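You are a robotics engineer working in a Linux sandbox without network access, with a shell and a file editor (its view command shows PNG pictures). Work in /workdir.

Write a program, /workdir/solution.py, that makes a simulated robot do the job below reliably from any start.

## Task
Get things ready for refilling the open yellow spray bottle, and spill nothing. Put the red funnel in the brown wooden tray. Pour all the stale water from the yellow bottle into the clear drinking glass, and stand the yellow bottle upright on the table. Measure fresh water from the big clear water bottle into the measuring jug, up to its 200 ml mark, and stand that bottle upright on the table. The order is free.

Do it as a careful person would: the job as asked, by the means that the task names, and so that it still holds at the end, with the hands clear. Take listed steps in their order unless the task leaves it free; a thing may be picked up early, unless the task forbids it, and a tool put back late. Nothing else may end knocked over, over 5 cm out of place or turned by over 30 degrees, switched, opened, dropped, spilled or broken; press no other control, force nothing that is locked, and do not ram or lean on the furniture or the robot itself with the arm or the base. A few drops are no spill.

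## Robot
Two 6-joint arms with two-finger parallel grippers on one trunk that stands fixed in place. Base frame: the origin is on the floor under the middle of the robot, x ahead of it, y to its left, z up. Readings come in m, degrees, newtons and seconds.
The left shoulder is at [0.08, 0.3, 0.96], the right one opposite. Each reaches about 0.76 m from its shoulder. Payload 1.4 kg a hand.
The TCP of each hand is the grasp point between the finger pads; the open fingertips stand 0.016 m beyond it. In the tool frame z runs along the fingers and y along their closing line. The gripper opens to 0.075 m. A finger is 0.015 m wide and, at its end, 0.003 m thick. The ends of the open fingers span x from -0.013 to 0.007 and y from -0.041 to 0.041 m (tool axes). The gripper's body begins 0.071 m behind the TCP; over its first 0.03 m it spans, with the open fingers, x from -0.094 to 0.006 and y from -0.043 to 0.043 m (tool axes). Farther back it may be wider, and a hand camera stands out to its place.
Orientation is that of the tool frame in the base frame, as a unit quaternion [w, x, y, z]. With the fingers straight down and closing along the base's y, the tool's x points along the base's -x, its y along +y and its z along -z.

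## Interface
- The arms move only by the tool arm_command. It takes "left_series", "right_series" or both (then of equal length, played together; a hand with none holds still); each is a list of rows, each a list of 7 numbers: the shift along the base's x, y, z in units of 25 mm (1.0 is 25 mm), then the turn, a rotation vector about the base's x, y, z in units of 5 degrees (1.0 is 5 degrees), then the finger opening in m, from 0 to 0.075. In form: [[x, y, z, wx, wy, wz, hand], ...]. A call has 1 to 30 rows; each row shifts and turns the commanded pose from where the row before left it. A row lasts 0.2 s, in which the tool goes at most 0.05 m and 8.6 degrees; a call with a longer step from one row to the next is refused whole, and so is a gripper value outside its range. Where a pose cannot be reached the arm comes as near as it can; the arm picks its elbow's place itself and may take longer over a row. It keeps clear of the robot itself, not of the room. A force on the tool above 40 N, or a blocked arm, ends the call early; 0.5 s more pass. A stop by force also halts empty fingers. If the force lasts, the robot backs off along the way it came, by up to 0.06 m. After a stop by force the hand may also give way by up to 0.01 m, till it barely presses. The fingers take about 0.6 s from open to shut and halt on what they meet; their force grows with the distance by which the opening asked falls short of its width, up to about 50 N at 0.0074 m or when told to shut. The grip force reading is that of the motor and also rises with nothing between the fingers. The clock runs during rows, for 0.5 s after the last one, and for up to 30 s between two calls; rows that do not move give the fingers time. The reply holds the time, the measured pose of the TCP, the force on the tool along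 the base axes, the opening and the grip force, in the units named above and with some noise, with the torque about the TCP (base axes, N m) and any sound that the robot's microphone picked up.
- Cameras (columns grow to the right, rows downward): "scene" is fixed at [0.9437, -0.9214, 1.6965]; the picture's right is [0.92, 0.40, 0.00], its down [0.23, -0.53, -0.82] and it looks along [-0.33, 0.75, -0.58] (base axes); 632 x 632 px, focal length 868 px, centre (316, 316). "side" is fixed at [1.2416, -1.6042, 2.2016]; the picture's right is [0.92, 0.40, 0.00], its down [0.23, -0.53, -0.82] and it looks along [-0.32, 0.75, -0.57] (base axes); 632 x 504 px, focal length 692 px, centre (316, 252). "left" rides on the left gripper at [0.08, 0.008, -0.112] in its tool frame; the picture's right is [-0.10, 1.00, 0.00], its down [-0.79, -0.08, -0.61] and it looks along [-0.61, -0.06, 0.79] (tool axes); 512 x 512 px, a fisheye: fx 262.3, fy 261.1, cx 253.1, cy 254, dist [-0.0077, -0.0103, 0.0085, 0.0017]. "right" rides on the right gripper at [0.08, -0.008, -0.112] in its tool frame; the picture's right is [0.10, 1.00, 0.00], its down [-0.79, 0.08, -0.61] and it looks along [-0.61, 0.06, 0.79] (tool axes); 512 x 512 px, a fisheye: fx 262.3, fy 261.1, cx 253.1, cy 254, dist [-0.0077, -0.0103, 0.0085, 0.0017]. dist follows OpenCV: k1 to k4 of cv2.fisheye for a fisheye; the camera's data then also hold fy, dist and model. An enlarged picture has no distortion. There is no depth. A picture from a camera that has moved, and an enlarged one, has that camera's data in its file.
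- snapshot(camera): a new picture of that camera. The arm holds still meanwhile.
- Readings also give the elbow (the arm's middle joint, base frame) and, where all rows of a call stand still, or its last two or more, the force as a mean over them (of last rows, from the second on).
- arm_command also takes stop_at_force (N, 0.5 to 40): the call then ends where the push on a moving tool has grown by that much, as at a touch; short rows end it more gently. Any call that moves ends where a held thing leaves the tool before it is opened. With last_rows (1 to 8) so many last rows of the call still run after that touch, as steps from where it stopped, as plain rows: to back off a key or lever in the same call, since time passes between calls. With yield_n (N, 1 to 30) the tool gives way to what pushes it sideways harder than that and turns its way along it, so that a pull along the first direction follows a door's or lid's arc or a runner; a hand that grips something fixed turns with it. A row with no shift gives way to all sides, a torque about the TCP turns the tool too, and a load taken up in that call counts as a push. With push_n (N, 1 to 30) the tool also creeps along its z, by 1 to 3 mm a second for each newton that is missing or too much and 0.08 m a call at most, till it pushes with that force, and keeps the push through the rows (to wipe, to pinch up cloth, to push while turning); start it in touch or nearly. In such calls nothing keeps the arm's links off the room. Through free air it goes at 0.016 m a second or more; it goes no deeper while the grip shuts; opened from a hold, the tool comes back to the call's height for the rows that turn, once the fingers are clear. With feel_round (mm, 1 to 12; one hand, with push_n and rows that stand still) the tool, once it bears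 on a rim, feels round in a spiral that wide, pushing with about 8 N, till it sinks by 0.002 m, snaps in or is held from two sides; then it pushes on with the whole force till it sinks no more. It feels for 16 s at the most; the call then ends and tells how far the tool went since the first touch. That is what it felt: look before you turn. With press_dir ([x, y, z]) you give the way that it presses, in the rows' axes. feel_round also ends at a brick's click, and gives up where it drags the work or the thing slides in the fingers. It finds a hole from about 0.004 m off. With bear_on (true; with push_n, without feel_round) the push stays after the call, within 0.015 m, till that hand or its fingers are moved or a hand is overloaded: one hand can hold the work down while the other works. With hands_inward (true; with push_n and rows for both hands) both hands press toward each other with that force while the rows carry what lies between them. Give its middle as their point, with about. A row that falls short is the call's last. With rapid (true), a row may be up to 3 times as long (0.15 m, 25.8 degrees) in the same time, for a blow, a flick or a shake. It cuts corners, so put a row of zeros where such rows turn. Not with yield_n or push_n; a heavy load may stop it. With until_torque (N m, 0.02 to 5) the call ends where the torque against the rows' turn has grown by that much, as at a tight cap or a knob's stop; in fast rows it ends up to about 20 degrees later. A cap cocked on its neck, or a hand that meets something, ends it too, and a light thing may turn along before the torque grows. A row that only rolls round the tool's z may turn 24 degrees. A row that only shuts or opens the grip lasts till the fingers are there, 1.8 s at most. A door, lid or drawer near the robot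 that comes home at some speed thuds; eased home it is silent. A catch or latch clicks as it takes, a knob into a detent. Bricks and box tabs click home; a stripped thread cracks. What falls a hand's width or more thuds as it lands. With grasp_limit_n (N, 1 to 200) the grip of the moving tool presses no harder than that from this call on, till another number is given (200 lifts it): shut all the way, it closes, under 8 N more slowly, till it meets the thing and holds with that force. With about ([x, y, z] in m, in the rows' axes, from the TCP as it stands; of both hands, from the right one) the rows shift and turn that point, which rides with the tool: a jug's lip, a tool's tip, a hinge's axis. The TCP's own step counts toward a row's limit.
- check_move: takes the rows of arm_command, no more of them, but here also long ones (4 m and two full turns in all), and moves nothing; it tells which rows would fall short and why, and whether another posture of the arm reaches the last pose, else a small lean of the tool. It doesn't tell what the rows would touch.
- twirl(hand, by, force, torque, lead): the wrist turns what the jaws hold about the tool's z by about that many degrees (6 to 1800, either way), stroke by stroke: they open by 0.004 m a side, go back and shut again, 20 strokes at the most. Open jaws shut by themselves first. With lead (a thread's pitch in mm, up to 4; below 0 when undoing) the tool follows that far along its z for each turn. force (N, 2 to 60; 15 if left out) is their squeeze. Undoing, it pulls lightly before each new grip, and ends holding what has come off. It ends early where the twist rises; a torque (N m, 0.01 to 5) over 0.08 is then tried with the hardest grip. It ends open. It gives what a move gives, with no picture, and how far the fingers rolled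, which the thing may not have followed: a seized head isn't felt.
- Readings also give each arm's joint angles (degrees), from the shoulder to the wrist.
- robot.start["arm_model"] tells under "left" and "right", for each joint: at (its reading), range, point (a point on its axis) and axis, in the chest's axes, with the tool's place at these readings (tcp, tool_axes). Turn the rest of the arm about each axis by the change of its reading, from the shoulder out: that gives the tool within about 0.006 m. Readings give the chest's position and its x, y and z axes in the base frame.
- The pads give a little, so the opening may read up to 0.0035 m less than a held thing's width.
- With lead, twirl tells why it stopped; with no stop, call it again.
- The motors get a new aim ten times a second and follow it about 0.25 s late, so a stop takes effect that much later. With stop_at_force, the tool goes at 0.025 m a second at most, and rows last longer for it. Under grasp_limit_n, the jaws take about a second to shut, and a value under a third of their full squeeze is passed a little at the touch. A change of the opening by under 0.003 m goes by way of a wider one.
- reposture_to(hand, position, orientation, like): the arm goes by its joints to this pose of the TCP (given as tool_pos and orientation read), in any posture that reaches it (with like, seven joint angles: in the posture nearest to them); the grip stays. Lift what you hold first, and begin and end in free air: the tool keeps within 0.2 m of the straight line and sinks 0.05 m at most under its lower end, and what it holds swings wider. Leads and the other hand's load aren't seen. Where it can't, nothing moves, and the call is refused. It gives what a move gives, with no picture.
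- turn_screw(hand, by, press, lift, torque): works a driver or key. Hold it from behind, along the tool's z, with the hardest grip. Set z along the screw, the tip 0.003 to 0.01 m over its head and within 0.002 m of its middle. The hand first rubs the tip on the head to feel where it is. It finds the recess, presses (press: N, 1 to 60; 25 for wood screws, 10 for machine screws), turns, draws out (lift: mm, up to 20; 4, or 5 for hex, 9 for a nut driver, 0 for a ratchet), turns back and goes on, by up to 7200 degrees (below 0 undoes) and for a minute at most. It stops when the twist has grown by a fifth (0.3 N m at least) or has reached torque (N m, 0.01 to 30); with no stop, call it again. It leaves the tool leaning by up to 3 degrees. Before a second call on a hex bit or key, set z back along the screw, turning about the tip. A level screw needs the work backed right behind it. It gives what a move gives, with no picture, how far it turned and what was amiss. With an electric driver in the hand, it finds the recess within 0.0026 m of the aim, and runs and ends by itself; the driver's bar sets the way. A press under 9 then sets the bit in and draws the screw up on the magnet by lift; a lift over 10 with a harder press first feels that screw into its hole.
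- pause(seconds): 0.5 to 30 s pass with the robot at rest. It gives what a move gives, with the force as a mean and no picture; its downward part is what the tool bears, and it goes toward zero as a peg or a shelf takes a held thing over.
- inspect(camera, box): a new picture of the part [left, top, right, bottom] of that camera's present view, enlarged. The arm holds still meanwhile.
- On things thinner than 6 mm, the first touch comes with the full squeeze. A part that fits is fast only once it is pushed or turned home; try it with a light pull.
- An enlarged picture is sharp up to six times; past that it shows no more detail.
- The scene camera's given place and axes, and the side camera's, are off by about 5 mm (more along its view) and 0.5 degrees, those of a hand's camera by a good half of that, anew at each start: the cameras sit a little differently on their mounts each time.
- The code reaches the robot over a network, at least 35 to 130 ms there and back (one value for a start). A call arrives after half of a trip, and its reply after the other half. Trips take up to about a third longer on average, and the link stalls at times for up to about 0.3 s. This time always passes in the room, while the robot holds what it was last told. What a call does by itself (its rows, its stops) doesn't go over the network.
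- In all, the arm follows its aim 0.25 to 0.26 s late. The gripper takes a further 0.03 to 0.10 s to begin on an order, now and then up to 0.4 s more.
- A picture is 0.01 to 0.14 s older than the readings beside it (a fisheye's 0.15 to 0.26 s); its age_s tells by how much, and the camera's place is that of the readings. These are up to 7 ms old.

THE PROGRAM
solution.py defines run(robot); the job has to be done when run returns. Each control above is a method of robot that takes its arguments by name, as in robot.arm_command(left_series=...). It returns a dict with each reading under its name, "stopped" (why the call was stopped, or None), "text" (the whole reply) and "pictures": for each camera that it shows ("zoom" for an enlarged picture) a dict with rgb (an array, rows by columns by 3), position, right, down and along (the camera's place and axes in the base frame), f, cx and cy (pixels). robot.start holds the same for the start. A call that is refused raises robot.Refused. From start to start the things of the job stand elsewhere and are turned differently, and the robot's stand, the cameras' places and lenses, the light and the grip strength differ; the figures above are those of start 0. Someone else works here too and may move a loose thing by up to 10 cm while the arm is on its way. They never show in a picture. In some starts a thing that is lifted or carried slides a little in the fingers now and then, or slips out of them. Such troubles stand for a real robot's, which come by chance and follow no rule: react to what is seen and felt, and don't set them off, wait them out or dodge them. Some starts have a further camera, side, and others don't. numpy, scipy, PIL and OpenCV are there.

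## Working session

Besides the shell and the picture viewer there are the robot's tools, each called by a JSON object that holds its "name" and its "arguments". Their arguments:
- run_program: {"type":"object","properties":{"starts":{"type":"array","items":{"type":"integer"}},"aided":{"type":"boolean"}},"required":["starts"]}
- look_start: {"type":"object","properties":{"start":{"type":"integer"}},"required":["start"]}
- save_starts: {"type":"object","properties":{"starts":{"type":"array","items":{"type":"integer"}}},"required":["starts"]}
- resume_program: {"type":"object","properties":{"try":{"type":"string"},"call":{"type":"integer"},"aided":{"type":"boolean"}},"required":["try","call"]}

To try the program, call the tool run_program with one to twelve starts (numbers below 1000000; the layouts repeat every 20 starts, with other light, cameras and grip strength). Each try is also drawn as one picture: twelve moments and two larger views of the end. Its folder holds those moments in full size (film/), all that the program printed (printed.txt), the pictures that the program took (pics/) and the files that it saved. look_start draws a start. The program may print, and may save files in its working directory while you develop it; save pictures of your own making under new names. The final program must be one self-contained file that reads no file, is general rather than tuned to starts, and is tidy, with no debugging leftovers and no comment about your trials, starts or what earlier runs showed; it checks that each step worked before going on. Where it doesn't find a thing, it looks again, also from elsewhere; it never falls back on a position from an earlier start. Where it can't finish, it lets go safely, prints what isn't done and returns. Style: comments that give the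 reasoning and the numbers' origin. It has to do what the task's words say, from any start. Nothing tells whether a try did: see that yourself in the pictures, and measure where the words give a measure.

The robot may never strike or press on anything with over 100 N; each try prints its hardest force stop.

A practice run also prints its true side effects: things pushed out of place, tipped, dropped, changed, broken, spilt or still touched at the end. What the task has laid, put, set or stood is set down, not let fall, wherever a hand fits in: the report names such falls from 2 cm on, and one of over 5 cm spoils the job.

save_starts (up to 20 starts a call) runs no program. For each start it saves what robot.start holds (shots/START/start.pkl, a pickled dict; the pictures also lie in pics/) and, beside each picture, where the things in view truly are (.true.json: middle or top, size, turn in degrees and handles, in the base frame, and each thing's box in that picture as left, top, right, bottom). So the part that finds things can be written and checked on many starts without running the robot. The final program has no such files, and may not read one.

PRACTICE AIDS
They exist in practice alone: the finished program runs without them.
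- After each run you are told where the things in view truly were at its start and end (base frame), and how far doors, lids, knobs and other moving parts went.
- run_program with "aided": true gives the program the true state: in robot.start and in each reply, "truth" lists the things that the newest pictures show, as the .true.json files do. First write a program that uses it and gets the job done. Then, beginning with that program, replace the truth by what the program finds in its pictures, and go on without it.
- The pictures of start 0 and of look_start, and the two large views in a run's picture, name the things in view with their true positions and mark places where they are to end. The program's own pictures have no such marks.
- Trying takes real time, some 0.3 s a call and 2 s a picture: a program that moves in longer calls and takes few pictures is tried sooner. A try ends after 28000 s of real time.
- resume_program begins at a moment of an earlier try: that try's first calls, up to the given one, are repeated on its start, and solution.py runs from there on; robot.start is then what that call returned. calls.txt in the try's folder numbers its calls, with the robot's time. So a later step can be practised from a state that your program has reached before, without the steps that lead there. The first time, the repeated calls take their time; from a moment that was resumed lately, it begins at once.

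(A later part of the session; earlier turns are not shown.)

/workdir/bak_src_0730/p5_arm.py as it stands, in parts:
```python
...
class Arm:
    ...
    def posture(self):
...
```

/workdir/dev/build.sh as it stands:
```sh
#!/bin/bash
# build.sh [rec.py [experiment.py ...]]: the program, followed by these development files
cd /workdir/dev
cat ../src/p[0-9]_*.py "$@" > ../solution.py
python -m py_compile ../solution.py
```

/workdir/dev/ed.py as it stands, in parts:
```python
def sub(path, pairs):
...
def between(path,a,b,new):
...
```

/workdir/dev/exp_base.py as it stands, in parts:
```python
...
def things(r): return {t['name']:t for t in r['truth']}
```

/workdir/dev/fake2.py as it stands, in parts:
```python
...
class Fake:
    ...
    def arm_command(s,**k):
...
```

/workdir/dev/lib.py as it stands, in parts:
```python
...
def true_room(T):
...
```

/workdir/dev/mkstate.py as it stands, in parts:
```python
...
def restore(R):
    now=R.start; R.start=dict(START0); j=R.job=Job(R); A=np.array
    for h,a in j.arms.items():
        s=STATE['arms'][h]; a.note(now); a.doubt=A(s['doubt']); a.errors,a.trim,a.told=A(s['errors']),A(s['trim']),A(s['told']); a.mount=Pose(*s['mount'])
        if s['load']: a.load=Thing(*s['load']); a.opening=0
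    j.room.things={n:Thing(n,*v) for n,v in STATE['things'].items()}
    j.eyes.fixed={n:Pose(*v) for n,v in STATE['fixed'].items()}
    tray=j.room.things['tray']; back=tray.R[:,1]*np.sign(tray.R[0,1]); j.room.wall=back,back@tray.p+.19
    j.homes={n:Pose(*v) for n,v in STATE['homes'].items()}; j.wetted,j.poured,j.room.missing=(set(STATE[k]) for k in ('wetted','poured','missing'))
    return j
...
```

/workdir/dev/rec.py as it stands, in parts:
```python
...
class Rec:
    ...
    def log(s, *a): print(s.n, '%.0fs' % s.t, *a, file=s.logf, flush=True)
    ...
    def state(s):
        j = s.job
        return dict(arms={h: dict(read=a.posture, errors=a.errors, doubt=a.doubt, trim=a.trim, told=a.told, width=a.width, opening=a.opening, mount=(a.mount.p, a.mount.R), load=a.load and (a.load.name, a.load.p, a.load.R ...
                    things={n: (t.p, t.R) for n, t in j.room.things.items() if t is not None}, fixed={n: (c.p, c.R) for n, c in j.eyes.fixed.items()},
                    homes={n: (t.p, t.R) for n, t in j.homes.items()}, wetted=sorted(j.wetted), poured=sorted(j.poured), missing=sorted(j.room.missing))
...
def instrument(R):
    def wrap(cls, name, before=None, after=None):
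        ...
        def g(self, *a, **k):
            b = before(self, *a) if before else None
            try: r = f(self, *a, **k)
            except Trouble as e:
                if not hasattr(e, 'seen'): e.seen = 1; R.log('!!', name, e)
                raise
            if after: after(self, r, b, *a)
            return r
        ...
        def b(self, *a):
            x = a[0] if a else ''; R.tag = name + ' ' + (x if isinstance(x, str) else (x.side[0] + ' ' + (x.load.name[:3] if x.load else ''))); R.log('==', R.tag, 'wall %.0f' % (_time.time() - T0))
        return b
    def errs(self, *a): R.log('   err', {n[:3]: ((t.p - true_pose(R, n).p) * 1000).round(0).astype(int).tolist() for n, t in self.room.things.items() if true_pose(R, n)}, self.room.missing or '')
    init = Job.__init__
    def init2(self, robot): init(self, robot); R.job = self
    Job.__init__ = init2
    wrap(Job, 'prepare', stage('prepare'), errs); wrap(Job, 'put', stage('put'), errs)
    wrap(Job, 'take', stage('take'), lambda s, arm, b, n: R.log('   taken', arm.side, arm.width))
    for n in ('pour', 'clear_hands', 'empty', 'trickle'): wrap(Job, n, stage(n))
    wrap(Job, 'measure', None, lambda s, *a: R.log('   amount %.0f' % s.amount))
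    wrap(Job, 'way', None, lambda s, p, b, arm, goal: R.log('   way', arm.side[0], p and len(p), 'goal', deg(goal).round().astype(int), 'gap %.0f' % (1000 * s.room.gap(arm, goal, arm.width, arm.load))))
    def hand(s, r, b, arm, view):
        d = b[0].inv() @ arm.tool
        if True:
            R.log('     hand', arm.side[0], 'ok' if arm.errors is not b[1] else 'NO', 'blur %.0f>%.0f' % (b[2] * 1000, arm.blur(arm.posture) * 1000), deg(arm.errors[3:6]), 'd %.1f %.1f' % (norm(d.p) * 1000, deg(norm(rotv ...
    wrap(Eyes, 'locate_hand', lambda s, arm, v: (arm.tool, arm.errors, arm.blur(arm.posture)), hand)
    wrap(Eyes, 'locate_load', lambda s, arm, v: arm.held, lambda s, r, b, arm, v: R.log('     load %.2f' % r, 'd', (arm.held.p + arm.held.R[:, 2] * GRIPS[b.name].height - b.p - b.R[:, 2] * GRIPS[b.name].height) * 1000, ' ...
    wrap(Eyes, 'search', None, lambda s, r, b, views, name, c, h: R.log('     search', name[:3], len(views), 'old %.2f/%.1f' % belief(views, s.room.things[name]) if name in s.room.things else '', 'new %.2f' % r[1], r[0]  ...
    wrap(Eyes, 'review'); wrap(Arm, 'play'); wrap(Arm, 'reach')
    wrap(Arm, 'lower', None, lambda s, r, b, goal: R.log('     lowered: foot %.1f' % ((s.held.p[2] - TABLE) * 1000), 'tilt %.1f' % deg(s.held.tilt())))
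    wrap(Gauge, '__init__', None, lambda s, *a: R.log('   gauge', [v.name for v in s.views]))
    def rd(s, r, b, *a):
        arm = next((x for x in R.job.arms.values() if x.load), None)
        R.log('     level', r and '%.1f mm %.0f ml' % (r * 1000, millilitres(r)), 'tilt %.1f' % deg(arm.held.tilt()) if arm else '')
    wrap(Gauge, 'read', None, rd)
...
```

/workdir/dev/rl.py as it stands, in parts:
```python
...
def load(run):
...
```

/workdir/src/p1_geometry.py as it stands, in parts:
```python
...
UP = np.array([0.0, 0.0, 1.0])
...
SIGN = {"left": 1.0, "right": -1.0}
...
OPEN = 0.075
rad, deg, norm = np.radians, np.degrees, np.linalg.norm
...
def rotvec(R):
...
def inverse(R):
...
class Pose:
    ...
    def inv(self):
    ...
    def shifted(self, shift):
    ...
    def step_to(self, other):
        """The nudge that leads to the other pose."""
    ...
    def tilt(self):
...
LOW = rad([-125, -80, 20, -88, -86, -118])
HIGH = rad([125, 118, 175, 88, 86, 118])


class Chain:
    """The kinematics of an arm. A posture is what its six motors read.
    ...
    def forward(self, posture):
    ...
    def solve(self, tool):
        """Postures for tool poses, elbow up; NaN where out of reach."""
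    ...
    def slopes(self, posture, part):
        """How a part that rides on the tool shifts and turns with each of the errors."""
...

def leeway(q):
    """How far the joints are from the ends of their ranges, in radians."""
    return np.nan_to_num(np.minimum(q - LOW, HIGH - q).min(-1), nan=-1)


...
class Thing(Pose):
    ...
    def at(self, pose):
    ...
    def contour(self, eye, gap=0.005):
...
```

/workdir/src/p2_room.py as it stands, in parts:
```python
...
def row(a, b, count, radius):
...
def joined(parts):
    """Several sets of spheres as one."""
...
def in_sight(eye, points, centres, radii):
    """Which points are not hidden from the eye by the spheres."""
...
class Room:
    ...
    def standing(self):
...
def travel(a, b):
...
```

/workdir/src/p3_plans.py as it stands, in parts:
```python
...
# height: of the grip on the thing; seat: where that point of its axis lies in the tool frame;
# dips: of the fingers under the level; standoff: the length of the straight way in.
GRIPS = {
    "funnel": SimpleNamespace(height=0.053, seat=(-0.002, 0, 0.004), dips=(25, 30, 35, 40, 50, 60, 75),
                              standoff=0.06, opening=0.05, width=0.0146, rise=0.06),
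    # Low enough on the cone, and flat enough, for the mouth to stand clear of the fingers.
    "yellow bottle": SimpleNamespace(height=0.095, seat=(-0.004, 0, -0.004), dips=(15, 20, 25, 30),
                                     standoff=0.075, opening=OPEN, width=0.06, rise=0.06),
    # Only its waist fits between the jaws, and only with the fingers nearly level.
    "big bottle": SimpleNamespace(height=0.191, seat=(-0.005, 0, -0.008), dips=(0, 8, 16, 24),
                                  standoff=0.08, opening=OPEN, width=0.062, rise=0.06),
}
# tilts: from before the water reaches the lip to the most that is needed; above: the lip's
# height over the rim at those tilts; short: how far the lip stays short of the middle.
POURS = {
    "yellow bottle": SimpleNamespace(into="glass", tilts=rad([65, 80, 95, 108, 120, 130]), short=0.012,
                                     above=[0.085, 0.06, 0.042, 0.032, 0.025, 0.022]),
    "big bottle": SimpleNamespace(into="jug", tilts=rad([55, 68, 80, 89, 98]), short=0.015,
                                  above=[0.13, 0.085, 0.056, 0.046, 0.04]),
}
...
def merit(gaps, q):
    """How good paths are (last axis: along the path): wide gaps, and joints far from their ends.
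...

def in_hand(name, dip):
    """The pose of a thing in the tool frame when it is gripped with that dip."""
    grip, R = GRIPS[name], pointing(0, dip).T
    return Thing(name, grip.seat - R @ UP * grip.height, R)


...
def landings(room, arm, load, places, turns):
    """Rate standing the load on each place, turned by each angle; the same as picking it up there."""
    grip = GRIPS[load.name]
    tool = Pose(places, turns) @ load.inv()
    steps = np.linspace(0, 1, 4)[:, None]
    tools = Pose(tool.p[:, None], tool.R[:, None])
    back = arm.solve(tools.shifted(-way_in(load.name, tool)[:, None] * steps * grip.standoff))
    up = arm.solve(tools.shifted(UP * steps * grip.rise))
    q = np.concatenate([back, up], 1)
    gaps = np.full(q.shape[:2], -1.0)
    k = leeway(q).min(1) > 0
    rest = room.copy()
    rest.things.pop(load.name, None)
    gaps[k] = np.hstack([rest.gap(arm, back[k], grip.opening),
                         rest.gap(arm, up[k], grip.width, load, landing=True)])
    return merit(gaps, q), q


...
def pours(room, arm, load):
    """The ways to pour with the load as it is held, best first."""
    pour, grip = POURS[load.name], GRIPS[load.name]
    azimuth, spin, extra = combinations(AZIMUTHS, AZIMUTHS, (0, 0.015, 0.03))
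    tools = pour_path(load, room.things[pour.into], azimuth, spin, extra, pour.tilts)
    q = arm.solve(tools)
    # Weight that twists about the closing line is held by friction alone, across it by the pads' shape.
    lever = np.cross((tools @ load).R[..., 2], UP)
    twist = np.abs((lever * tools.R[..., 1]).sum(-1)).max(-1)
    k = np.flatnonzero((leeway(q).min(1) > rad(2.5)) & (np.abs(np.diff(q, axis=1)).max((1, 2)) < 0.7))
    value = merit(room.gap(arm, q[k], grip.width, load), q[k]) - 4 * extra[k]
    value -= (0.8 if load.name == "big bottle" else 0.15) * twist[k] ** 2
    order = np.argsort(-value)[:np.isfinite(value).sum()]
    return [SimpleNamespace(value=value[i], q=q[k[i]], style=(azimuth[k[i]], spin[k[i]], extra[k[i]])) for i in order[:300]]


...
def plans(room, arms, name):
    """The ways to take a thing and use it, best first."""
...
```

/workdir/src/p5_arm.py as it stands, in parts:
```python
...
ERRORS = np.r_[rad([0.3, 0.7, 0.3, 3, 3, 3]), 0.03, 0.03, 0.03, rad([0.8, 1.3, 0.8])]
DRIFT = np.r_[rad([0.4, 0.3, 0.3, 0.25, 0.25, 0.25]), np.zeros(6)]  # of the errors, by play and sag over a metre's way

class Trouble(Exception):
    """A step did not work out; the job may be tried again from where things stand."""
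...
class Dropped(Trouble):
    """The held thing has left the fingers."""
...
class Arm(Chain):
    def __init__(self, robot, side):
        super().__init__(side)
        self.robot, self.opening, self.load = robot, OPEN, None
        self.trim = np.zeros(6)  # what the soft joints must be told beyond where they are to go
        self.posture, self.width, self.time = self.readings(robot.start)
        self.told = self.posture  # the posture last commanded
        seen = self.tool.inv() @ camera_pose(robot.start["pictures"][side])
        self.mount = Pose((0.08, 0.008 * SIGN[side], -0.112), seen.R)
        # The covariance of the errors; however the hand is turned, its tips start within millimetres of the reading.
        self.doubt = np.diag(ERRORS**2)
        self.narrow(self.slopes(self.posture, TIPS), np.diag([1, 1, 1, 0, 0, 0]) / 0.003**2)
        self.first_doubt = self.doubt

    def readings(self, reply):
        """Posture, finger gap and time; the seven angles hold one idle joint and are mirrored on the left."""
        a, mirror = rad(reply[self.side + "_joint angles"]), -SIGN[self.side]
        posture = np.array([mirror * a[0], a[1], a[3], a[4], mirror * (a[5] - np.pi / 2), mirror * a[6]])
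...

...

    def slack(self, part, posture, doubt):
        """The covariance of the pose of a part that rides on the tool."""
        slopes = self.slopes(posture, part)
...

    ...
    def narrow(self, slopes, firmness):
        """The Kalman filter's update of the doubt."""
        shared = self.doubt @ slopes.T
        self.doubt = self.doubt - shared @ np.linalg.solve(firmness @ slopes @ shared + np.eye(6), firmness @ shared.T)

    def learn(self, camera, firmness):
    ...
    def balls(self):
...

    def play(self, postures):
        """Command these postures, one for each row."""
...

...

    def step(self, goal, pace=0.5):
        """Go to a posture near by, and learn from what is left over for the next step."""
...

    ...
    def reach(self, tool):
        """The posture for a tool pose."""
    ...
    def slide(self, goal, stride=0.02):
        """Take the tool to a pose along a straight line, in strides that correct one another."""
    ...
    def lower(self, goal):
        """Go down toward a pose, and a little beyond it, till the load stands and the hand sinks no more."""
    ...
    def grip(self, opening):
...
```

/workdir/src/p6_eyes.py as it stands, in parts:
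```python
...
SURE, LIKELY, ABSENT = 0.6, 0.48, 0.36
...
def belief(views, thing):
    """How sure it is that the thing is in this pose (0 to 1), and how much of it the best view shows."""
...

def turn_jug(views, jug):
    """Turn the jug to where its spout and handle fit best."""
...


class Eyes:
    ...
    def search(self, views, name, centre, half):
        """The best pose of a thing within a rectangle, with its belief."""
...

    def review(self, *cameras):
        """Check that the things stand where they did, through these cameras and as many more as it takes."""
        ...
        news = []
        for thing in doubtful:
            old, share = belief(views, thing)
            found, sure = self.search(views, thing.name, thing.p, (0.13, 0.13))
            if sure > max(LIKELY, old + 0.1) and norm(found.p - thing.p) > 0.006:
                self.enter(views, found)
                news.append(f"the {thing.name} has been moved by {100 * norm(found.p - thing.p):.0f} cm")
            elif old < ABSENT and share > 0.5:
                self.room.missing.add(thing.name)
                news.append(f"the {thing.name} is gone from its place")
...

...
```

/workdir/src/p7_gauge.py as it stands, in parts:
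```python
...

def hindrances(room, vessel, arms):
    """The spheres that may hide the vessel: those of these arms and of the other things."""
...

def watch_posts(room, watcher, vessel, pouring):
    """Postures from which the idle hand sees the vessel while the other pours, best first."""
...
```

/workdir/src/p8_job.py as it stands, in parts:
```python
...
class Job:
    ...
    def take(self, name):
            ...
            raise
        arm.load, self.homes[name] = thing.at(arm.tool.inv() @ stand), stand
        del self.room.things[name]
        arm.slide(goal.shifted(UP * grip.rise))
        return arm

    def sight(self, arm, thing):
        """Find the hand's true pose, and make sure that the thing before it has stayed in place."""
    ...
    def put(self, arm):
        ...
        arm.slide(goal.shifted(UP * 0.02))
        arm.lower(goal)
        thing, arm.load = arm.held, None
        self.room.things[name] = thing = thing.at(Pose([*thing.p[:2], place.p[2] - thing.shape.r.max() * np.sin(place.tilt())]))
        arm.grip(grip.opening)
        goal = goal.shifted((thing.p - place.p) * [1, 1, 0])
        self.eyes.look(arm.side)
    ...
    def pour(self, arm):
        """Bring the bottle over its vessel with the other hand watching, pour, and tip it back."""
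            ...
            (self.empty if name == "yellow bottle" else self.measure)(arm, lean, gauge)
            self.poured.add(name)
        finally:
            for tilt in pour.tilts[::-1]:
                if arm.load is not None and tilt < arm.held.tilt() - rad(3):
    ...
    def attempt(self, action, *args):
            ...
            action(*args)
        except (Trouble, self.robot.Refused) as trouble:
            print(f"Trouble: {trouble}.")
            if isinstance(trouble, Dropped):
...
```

View /workdir/view/a.png

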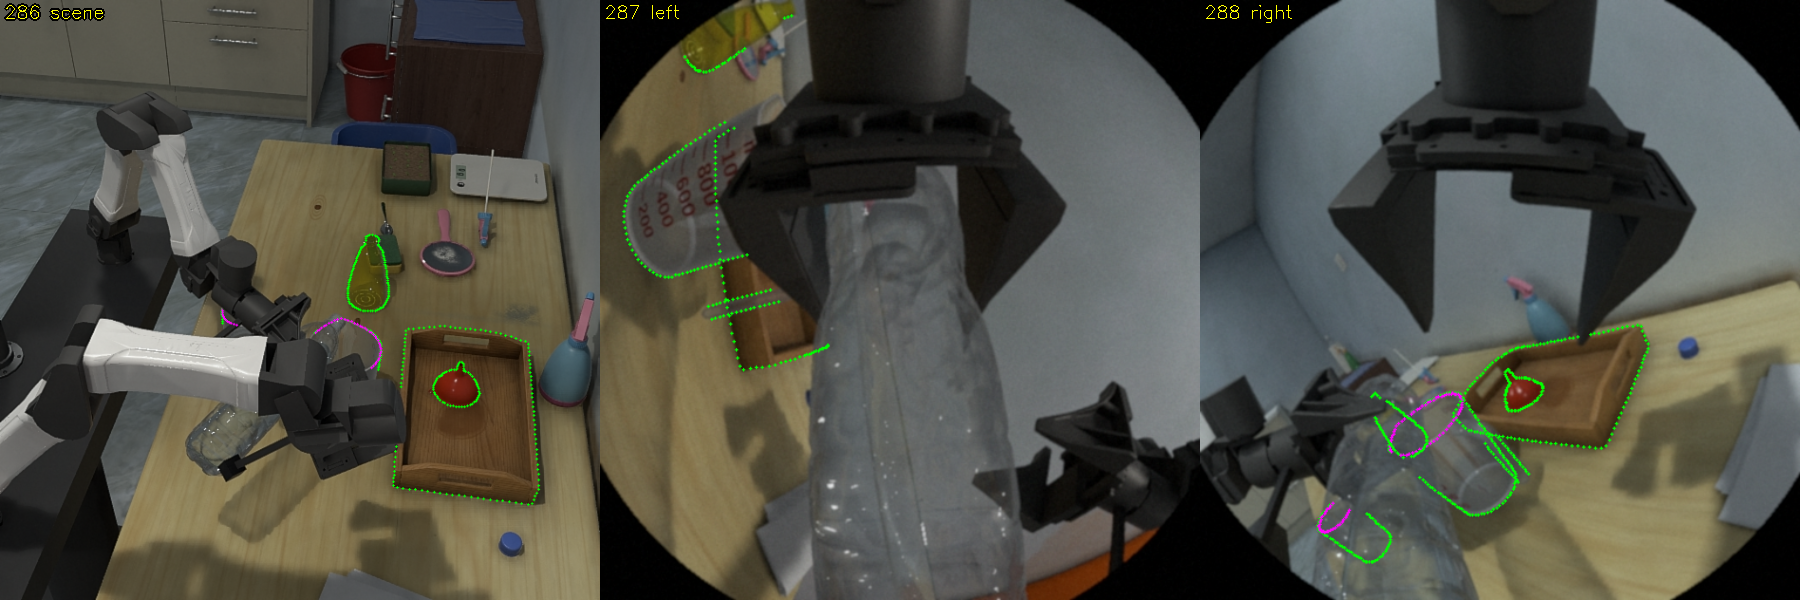

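```bash
cd /workdir/dev; export OMP_NUM_THREADS=1; cp -r ../src ../bak_src_0850; cat > e1.py <<'E'
from ed import *
sub('src/p1_geometry.py',[('''HIGH = rad([125, 118, 175, 88, 86, 118])
''','''HIGH = rad([125, 118, 175, 88, 86, 118])
STIFFNESS = np.array([80, 80, 80, 10, 10, 10])  # N m per radian, from how the joints lag under a bottle
'''),
('''

def leeway(q):''','''
    def sag(self, posture, load):
        """How far the joints give for each newton of a load; its water runs toward the middle as it is tipped."""
        held = self.forward(posture[..., None, :]) @ load
        nudged = self.forward(posture[..., None, :] + 1e-4 * np.eye(6)) @ load
        centre = load.shape.height * np.interp(held.tilt(), rad([55, 90]), (0.2, 0.42))
        sinks = (held.p - nudged.p)[..., 2] + centre * (held.R - nudged.R)[..., 2, 2]
        return sinks / 1e-4 / STIFFNESS


def leeway(q):''')])
sub('src/p3_plans.py',[
('''# dips: of the fingers under the level; standoff: the length of the straight way in.''','''# dips: of the fingers under the level; standoff: the length of the straight way in;
# width: what the jaws read when they hold it; weight: in newtons, with its water.'''),
('standoff=0.06, opening=0.05, width=0.0146, rise=0.06)','standoff=0.06, opening=0.05, width=0.0146, weight=0.2)'),
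('standoff=0.075, opening=OPEN, width=0.06, rise=0.06)','standoff=0.075, opening=OPEN, width=0.06, weight=1.0)'),
('''standoff=0.08, opening=OPEN, width=0.062, rise=0.06),
}''','''standoff=0.08, opening=OPEN, width=0.063, weight=4.5),
}
RISE = 0.06  # of the straight way up from the table, and down to it'''),
('# height over the rim at those tilts; short: how far the lip stays short of the middle.','''# height over the rim at those tilts; short: how far the lip stays short of the middle;
# water: the weight of what is poured.'''),
('above=[0.085, 0.06, 0.042, 0.032, 0.025, 0.022])','above=[0.085, 0.06, 0.042, 0.032, 0.025, 0.022], water=0.7)'),
('above=[0.13, 0.085, 0.056, 0.046, 0.04])','above=[0.13, 0.085, 0.056, 0.046, 0.04], water=2.0)'),
('steps * grip.rise','steps * RISE'),
('''def in_hand(name, dip):''','''def strain(arm, q, load):
    """The cost of paths on which the load bends the arm much: from 11.5 degrees on it counts as blocked."""
    bent = arm.forward(q + GRIPS[load.name].weight * arm.sag(q, load))
    cos = ((bent.R * arm.forward(q).R).sum((-1, -2)) - 1) / 2
    return np.nan_to_num(np.maximum(deg(np.arccos(np.minimum(cos, 1))).max(-1) - 9.5, 0) ** 2 / 2)


def in_hand(name, dip):'''),
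('''    return merit(gaps, q), q
''','''    value = merit(gaps, q)
    value[k] -= strain(arm, up[k, -1:], load)
    return value, q
'''),
('- 4 * extra[k]\n','- 4 * extra[k] - strain(arm, q[k], load)\n'),
])
sub('src/p5_arm.py',[
('''DRIFT = np.r_''','''SQUEEZE = 40  # N; from about 55 N on the thin wall of the big bottle cracks
# A call whose end finds the tool too far behind its command counts as blocked. So under a heavy load each call
# ends with the command eased down by what the friction holds, which leaves the arm in place.
RELIEF = rad([0, 1, 0.7, 0.8, 0, 0])
DRIFT = np.r_'''),
('''        self.robot, self.opening, self.load = robot, OPEN, None
''','''        self.robot, self.opening, self.load = robot, OPEN, None
        self.weight = 0  # as much of the load as the arm bears
'''),
('''        shared = self.doubt @ slopes.T
        self.doubt = self.doubt - shared @ np.linalg.solve(firmness @ slopes @ shared + np.eye(6), firmness @ shared.T)
''','''        doubt = np.linalg.inv(np.linalg.inv(self.doubt) + slopes.T @ firmness @ slopes)
        self.doubt = (doubt + doubt.T) / 2
'''),
('''        self.posture, self.width, self.time = self.readings(robot.start)
''','''        self.posture = self.read_posture(robot.start)
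        self.width, self.time = robot.start[side + "_gripper_width"], robot.start["time"]
'''),
])
between('src/p5_arm.py','    def readings(self, reply):','    def slack(self','''    def read_posture(self, reply):
        """The seven angles of a reply hold one idle joint, and are mirrored on the left."""
        a, mirror = rad(reply[self.side + "_joint angles"]), -SIGN[self.side]
        return np.array([mirror * a[0], a[1], a[3], a[4], mirror * (a[5] - np.pi / 2), mirror * a[6]])

    def note(self, reply):
        before, self.posture = self.posture, self.read_posture(reply)
        self.width, self.time = reply[self.side + "_gripper_width"], reply["time"]
        self.doubt = self.doubt + np.diag(DRIFT**2) * (travel(before, self.posture) + 0.02)

''')
between('src/p5_arm.py','    def play(self, postures):','    def step(self','''    def give(self, posture):
        """How far the joints give under what the arm bears."""
        return self.weight * self.sag(posture, self.load) if self.weight else 0

    def play(self, postures):
        """Command these postures, one for each row."""
        if self.weight > 3:
            postures = np.vstack([postures - RELIEF / 2, postures[-1] + RELIEF / 2])
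        poses = Chain(self.side).forward(np.vstack([self.told, postures]))
        turns = deg(rotvec(poses.R[1:] @ inverse(poses.R[:-1])))
        rows = np.c_[np.diff(poses.p, axis=0) / 0.025, turns / 5, np.full(len(turns), self.opening)]
        reply = self.robot.arm_command(**{self.side + "_series": rows.tolist()}, grasp_limit_n=SQUEEZE)
        if reply["stopped"] and self.load is not None:
            reply = {**self.robot.pause(seconds=0.5), "stopped": reply["stopped"]}  # empty jaws take time to shut
        self.note(reply)
        if self.load is not None and self.width < GRIPS[self.load.name].width / 3:
            dropped, self.load, self.weight = Dropped(self), None, 0
            self.regain(self.posture, reply)
            raise dropped
        if reply["stopped"]:
            self.regain(self.told, reply)
            raise Trouble(f"the {self.side} arm was stopped: {reply['stopped']}")
        self.told = postures[-1]

    def regain(self, told, reply):
        """A stop leaves the command wherever the tool then was; a move by the joints makes it known again."""
        tool, angles = Chain(self.side).forward(told), reply[self.side + "_joint angles"]
        quaternion = np.roll(Rotation.from_matrix(tool.R).as_quat(), 1).tolist()
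        try:
            reply = self.robot.reposture_to(hand=self.side, position=tool.p.tolist(), orientation=quaternion, like=angles)
            self.note(reply)
        except self.robot.Refused:
            reply = {"stopped": "refused"}
        self.told = self.posture - self.give(self.posture) if reply["stopped"] else told

    def glide(self, goal, pace=1.0, rest=0):
        """Go to a posture in a straight line of the joints, easing in and out so that water stays calm."""
        start = self.told - RELIEF / 2 * (self.weight > 3)
        end = np.clip(goal + self.trim - self.give(goal), LOW + 0.005, HIGH - 0.005)
        poses = self.forward(np.linspace(start, end, 21))
        shift = norm(np.diff(poses.p, axis=0), axis=1).max() * 20
        swing = max(norm(rotvec(poses.R[1:] @ inverse(poses.R[:-1])), axis=1).max() * 20, np.abs(end - start).max())
        rows = np.pi / 2 * max(shift / 0.045, swing / rad(8)) / pace  # a row may go 0.05 m and 8.6 degrees
        calls = int(rows / 24) + 1
        ease = (1 - np.cos(np.linspace(0, np.pi, int(rows / calls) + 2)[1:])) / 2
        for k in range(calls):
            shares = (k + np.append(ease, np.ones(rest * (k == calls - 1)))) / calls
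            self.play(start + (end - start) * shares[:, None])

''')
E
python e1.py; cat ed.py; sed -n '/def reach/,$p' ../src/p5_arm.py | head -5; cat > r0.py <<'E'
from rl import *
L=load('011_start0')
for i in range(44,49):
    s=L[i+1]['state']['arms']['left']; print(i,L[i]['name'],deg(s['read']).round(1),deg(s['told']).round(1),deg(s['errors'][:6]).round(1))
E
python r0.py
```

```text
def sub(path, pairs):
    s=open('/workdir/'+path).read()
    for a,b in pairs:
        assert s.count(a)==1,(path,a,s.count(a))
        s=s.replace(a,b)
    open('/workdir/'+path,'w').write(s)
def between(path,a,b,new):
    s=open('/workdir/'+path).read(); assert s.count(a)==1,(path,a,s.count(a)); i=s.index(a); j=s.index(b,i) if b else len(s); open('/workdir/'+path,'w').write(s[:i]+new+s[j:])
    def reach(self, tool):
        """The posture for a tool pose."""
        q = self.solve(tool)
        if leeway(q).min() < -rad(1):
            raise Trouble(f"a pose is out of the {self.side} arm's reach")
44 arm_command [-53.4  80.3  29.7  30.7 -40.8 -30.1] [-53.3  80.9  28.5  31.6 -40.8 -29.9] [-0.6  0.2 -0.4 -3.5 -3.1 -6.4]
45 arm_command [-53.3  80.   30.5  30.2 -40.7 -30.1] [-53.3  80.9  28.   31.8 -40.7 -30. ] [-0.6  0.2 -0.4 -3.5 -3.1 -6.4]
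46 arm_command [-53.3  80.2  30.1  30.5 -40.7 -30.1] [-53.3  80.9  28.   31.8 -40.7 -30. ] [-0.6  0.2 -0.4 -3.5 -3.1 -6.4]
47 arm_command [-53.3  79.7  29.2  32.4 -40.7 -30. ] [-53.2  80.1  26.3  34.4 -40.7 -29.9] [-0.6  0.2 -0.4 -3.5 -3.1 -6.4]
48 arm_command [-53.3  78.9  26.8  35.6 -40.7 -30. ] [-53.2  79.6  22.5  38.1 -40.7 -30. ] [-0.6  0.2 -0.4 -3.5 -3.1 -6.4]
```

```bash
cd /workdir/dev; export OMP_NUM_THREADS=1; cat > e2.py <<'E'
from ed import *
sub('src/p8_job.py',[
('''        arm.load, self.homes[name] = thing.at(arm.tool.inv() @ stand), stand
        del self.room.things[name]
        arm.slide(goal.shifted(UP * grip.rise))
''','''        arm.load, self.homes[name] = thing.at(arm.tool.inv() @ stand), stand
        arm.weight = grip.weight - (POURS[name].water if name in self.poured else 0)
        del self.room.things[name]
        arm.step(arm.reach(goal.shifted(UP * 0.02)), 0.3)
        arm.step(plan.q[-1])
'''),
('''        arm.lower(goal)
        thing, arm.load = arm.held, None
''','''        arm.lower(goal)
        arm.weight, arm.trim = 0, np.zeros(6)
        arm.glide(arm.posture, 0.3, rest=1)  # hand the weight over, or the arm would spring up as it lets go
        thing, arm.load = arm.held, None
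'''),
('''            self.poured.add(name)
''','''            self.poured.add(name)
            arm.weight -= pour.water
'''),
('''        except (Trouble, self.robot.Refused) as trouble:
''','''        except Exception as trouble:  # whatever it was, the hands still have to be cleared
'''),
])
sub('src/p6_eyes.py',[
('''            elif old < ABSENT and share > 0.5:
''','''            elif self.absent(views, thing):
'''),
('''            old, share = belief(views, thing)
            found, sure = self.search(views, thing.name, thing.p, (0.13, 0.13))
            if sure > max(LIKELY, old + 0.1) and''','''            found, sure = self.search(views, thing.name, thing.p, (0.13, 0.13))
            if sure > max(LIKELY, belief(views, thing)[0] + 0.1) and'''),
('''    def review(self, *cameras):''','''    def absent(self, views, thing):
        """Whether the views show a thing's place without it; the clear plastic things blur what is behind them."""
        veils = hindrances(self.room, thing, [arm.held.balls() for arm in self.arms.values() if arm.load is not None])
        views = [view for view in views if in_sight(view.camera.p, thing.contour(view.camera.p)[0], *veils).mean() > 0.7]
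        sure, share = belief(views, thing) if views else (0, 0)
        return sure < ABSENT and share > 0.5

    def review(self, *cameras):'''),
('''def turn_jug(''','''def hindrances(room, thing, arms):
    """The spheres that may hide a thing: those of these arms and of the other things."""
    return joined([*arms, *(other.balls() for other in room.standing() if other.name not in (thing.name, "tray"))])


def turn_jug('''),
])
between('src/p7_gauge.py','def hindrances(','def watch_posts(','')
sub('dev/rec.py',[("trim=a.trim,","trim=a.trim, weight=a.weight,"),
("            except Trouble as e:\n                if not hasattr(e, 'seen'): e.seen = 1; R.log('!!', name, e)","            except Exception as e:\n                if not hasattr(e, 'seen'): e.seen = 1; R.log('!!', name, e, '' if isinstance(e, Trouble) else _tb.format_exc())")])
sub('dev/mkstate.py',[("a.opening=0","a.opening=0; a.weight=s.get('weight',GRIPS[a.load.name].weight)")])
E
python e2.py; cat common.py | head -30; cat > tp2.py <<'E'
from lib import *
import sys,time
for s in map(int,sys.argv[1:]) if len(sys.argv)>1 else range(20):
    T=[]
    for f in glob.glob(f'/workdir/shots/{s}/pics/*.true.json'):
        d=json.load(open(f)); T+=d if isinstance(d,list) else d.get('things',d.get('truth'))
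    room=true_room(T); arms={h:Chain(h) for h in SIGN}; o='%2d '%s
    for n in GRIPS:
        W=plans(room,arms,n)
        if not W: o+=' | none'; continue
        p=W[0]; o+=' | %s %5.2f d%2.0f el%3.0f/%3.0f st %.1f n%d%s'%(p.arm.side[0],p.value,deg(p.dip),deg(p.q[:,2].min()),deg(p.use.q[:,2].min()),max(strain(p.arm,p.q[None],p.load)[0],strain(p.arm,p.use.q[None],p.load)[0]),len(W),'b' if len({w.arm.side for w in W})>1 else ' ')
    print(o,flush=True)
E
time python tp2.py 2>&1 | tail -22 | cut -c1-200
```

```text
import json, pickle, glob, os, numpy as np, cv2
def truth(s):
    T={}
    for f in sorted(glob.glob(f'/workdir/shots/{s}/pics/*.true.json')):
        for t in json.load(open(f))['things']:
            T.setdefault(t['name'],t)
    return T
def start(s): return pickle.load(open(f'/workdir/shots/{s}/start.pkl','rb'))
def grid(ims,n):
    h=max(i.shape[0] for i in ims); w=max(i.shape[1] for i in ims)
    r=(len(ims)+n-1)//n
    o=np.zeros((r*h,n*w,3),np.uint8)
    for k,i in enumerate(ims):
        o[k//n*h:k//n*h+i.shape[0],k%n*w:k%n*w+i.shape[1]]=i
    return o
def save(name,rgb): cv2.imwrite('/workdir/view/'+name,np.ascontiguousarray(rgb[...,::-1]))
 0  | l -0.43 d30 el 41/ 68 st 0.0 n8  | r -0.47 d20 el108/ 77 st 0.0 n99b | r -0.17 d 0 el109/105 st 0.0 n62 
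 1  | l -0.86 d60 el112/ 40 st 0.0 n24  | l -0.46 d25 el122/112 st 0.0 n65  | l -0.19 d 0 el115/128 st 0.0 n130b
 2  | l -0.38 d35 el146/ 48 st 0.0 n113b | l -0.56 d25 el 96/108 st 0.0 n42b | r -0.20 d 0 el120/135 st 0.0 n60 
 3  | l -0.24 d40 el142/ 52 st 0.0 n137b | l -0.48 d20 el118/113 st 0.0 n31  | l -0.18 d 0 el113/138 st 0.0 n77b
 4  | l -0.33 d35 el140/ 43 st 0.0 n42  | l -0.47 d25 el105/103 st 0.0 n38  | l -0.18 d 0 el 98/131 st 0.0 n109b
 5  | r -0.40 d40 el104/ 31 st 0.0 n165b | l -0.50 d20 el115/104 st 0.0 n24b | r -0.21 d 0 el117/129 st 0.0 n63 
 6  | l -0.24 d40 el134/ 36 st 0.0 n57  | l -0.46 d25 el129/112 st 0.0 n61  | l -0.20 d 8 el118/131 st 0.0 n92b
 7  | l -0.43 d40 el106/ 40 st 0.0 n33  | l -0.48 d25 el136/118 st 0.0 n54b | l -0.18 d 0 el 95/131 st 0.0 n107b
 8  | l -0.54 d35 el130/ 32 st 0.0 n155b | l -0.50 d20 el125/100 st 0.0 n31  | l -0.20 d 0 el 78/127 st 0.0 n101b
 9  | l -0.72 d50 el 32/ 39 st 0.0 n3  | r -0.48 d20 el 79/ 80 st 0.0 n97b | r -0.20 d 0 el 59/ 95 st 0.0 n24 
10  | l -0.41 d40 el110/ 38 st 0.0 n40  | l -0.49 d25 el128/120 st 0.0 n38  | r -0.19 d 8 el129/121 st 0.0 n105b
11  | l -0.25 d35 el115/ 43 st 0.0 n113b | l -0.52 d20 el142/109 st 0.0 n40  | l -0.25 d 0 el 81/130 st 0.0 n98b
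12  | r -0.25 d40 el148/ 41 st 0.0 n150b | l -0.59 d20 el118/128 st 0.0 n37  | r -0.28 d 8 el148/123 st 0.0 n94b
13  | r -0.65 d40 el147/ 44 st 0.0 n112b | l -0.50 d20 el119/ 90 st 0.0 n35b | l -0.25 d 0 el 39/105 st 0.0 n62b
14  | l -0.33 d40 el 91/ 51 st 0.0 n75b | l -0.57 d25 el142/121 st 0.0 n57b | l -0.22 d 0 el 99/132 st 0.0 n64b
15  | l -0.28 d50 el109/ 47 st 0.0 n122b | l -0.46 d25 el113/113 st 0.0 n45  | l -0.24 d 0 el 94/148 st 0.0 n95b
16  | l -0.42 d50 el111/ 30 st 0.0 n65b | l -0.49 d25 el138/127 st 0.0 n58b | l -0.22 d 8 el123/134 st 0.0 n79b
17  | l -0.20 d50 el112/ 35 st 0.0 n120  | l -0.51 d25 el144/113 st 0.0 n36  | r -0.25 d 0 el 32/ 59 st 0.0 n13b
18  | l -0.40 d40 el139/ 37 st 0.0 n77b | l -0.56 d20 el113/116 st 0.0 n17  | l -0.20 d 0 el110/140 st 0.0 n99b
19  | l -0.29 d40 el122/ 36 st 0.0 n121b | l -0.47 d25 el 96/116 st 0.0 n36  | r -0.25 d 8 el138/110 st 0.0 n124b
real	1m33.160s
user	1m30.117s
sys	0m2.874s
```

```bash
cd /workdir/dev; export OMP_NUM_THREADS=1; cat > e3.py <<'E'
from ed import *
sub('src/p5_arm.py',[
('''        if reply["stopped"] and self.load is not None:
            reply = {**self.robot.pause(seconds=0.5), "stopped": reply["stopped"]}  # empty jaws take time to shut
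        self.note(reply)
''','''        width = self.width
        self.note(reply)
        if self.load is not None and self.width < width - 0.005:
            self.note(self.robot.pause(seconds=1))  # the jaws may be on their way to shut
'''),])
sub('dev/rec.py',[("    wrap(Eyes, 'review');","""    def lag(s, r, b, *a):
        d = deg(norm(Chain(s.side).forward(s.posture).step_to(Chain(s.side).forward(s.told))[3:]))
        if d > 9.3: R.log('     LAG %.1f' % d, deg(s.told - s.posture))
        if s.load is not None and abs(s.width - b) > .001: R.log('     WIDTH', b, s.width)
    wrap(Arm, 'play', lambda s, *a: s.width, lag); wrap(Arm, 'regain', lambda s, *a: R.log('   regain')); wrap(Job, 'do'); wrap(Job, 'clear_hands')
    wrap(Eyes, 'review');"""),("wrap(Arm, 'play'); wrap(Arm, 'reach')","wrap(Arm, 'reach')"),
("R.log('   taken', arm.side, arm.width)","R.log('   taken', arm.side, arm.width, R.last[arm.side + '_gripper_force'], 'tilt %.1f' % deg(arm.held.tilt()))")])
E
python e3.py; ./build.sh rec.py; cat fake2.py | head -60; time python fake2.py 7 2>&1 | tail -8 | cut -c1-200
```

```text
# dry run on a kinematic stand-in with start pictures only
import sys,importlib.util,os; from lib import *
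class Fake:
    class Refused(Exception): pass
    def __init__(s,n):
        s.start=start(n); s.start['truth']=list(truth(n).values()); s.pose={h:forward(h,read_joints(s.start,h)) for h in SIGN}; s.t=0; s.calls=0; s.w={h:.075 for h in SIGN}
    def reply(s):
        r=dict(s.start); r['time']=round(s.t,1)
        for h in SIGN:
            q=deg(solve(h,s.pose[h])); g=-SIGN[h]; r[h+'_joint angles']=[g*q[0],q[1],0,q[2],q[3],90+g*q[4],g*q[5]]; r[h+'_gripper_width']=s.w[h]
        return r
    def arm_command(s,**k):
        s.calls+=1; s.t+=.5
        for h in SIGN:
            assert len(k.get(h+'_series',[]))<=30
            for row in k.get(h+'_series',[]):
                assert norm(row[:3])<=2 and norm(row[3:6])*5<=8.6,row
                s.pose[h].nudge(np.r_[np.array(row[:3])*.025,rad(row[3:6])*5]); s.t+=.2
                if row[6]>0: s.w[h]=row[6]
                elif s.w[h] in (.075,.05): z=s.pose[h].p[2]; s.w[h]=.012 if z<.82 else .057 if z<.9 else .068
        r=s.reply(); r['pictures']={}; return r
    def snapshot(s,camera): r=s.reply(); r['pictures']={camera:s.start['pictures'][camera]}; return r
    def inspect(s,camera,box): return {'pictures':{'zoom':s.start['pictures'][camera]}}
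if __name__=='__main__':
    os.chdir('/tmp'); sp=importlib.util.spec_from_file_location('sol','/workdir/solution.py'); m=importlib.util.module_from_spec(sp); sp.loader.exec_module(m)
    m.Eyes.locate_hand=lambda *a:None; m.Arm.blur=lambda *a:.001; m.Eyes.locate_load=lambda *a:1.; m.confirmed=lambda *a:True
    f=Fake(int(sys.argv[1])); f.v=0
    def read(s,n=4): f.v+=.002; return min(.012+f.v,.0295)
    m.Gauge.read=read; m.Gauge.evidence=lambda s,v:0*s.levels
    def survey(s):
        s.room.things={n:m.Thing(n,t.p,t.R) for n,t in true_things(truth(int(sys.argv[1]))).items()}; return [s.look(c) for c in s.fixed]
    m.Eyes.survey=survey; m.fit=lambda *a:None
    m.Arm.lower=lambda s,goal:s.glide(s.reach(goal))
    Fake.pause=lambda s,seconds:dict(s.reply(),pictures={})
    m.run(f); print(f.t,f.calls)
Trouble: the water was not seen to come to rest in the glass.
Done: putting the funnel in the tray.
Done: emptying the yellow bottle into the glass and standing it up.
Done: measuring 200 ml into the jug and standing the big bottle up.
369.6999999999917 243
real	0m17.976s
user	0m16.880s
sys	0m0.465s
```

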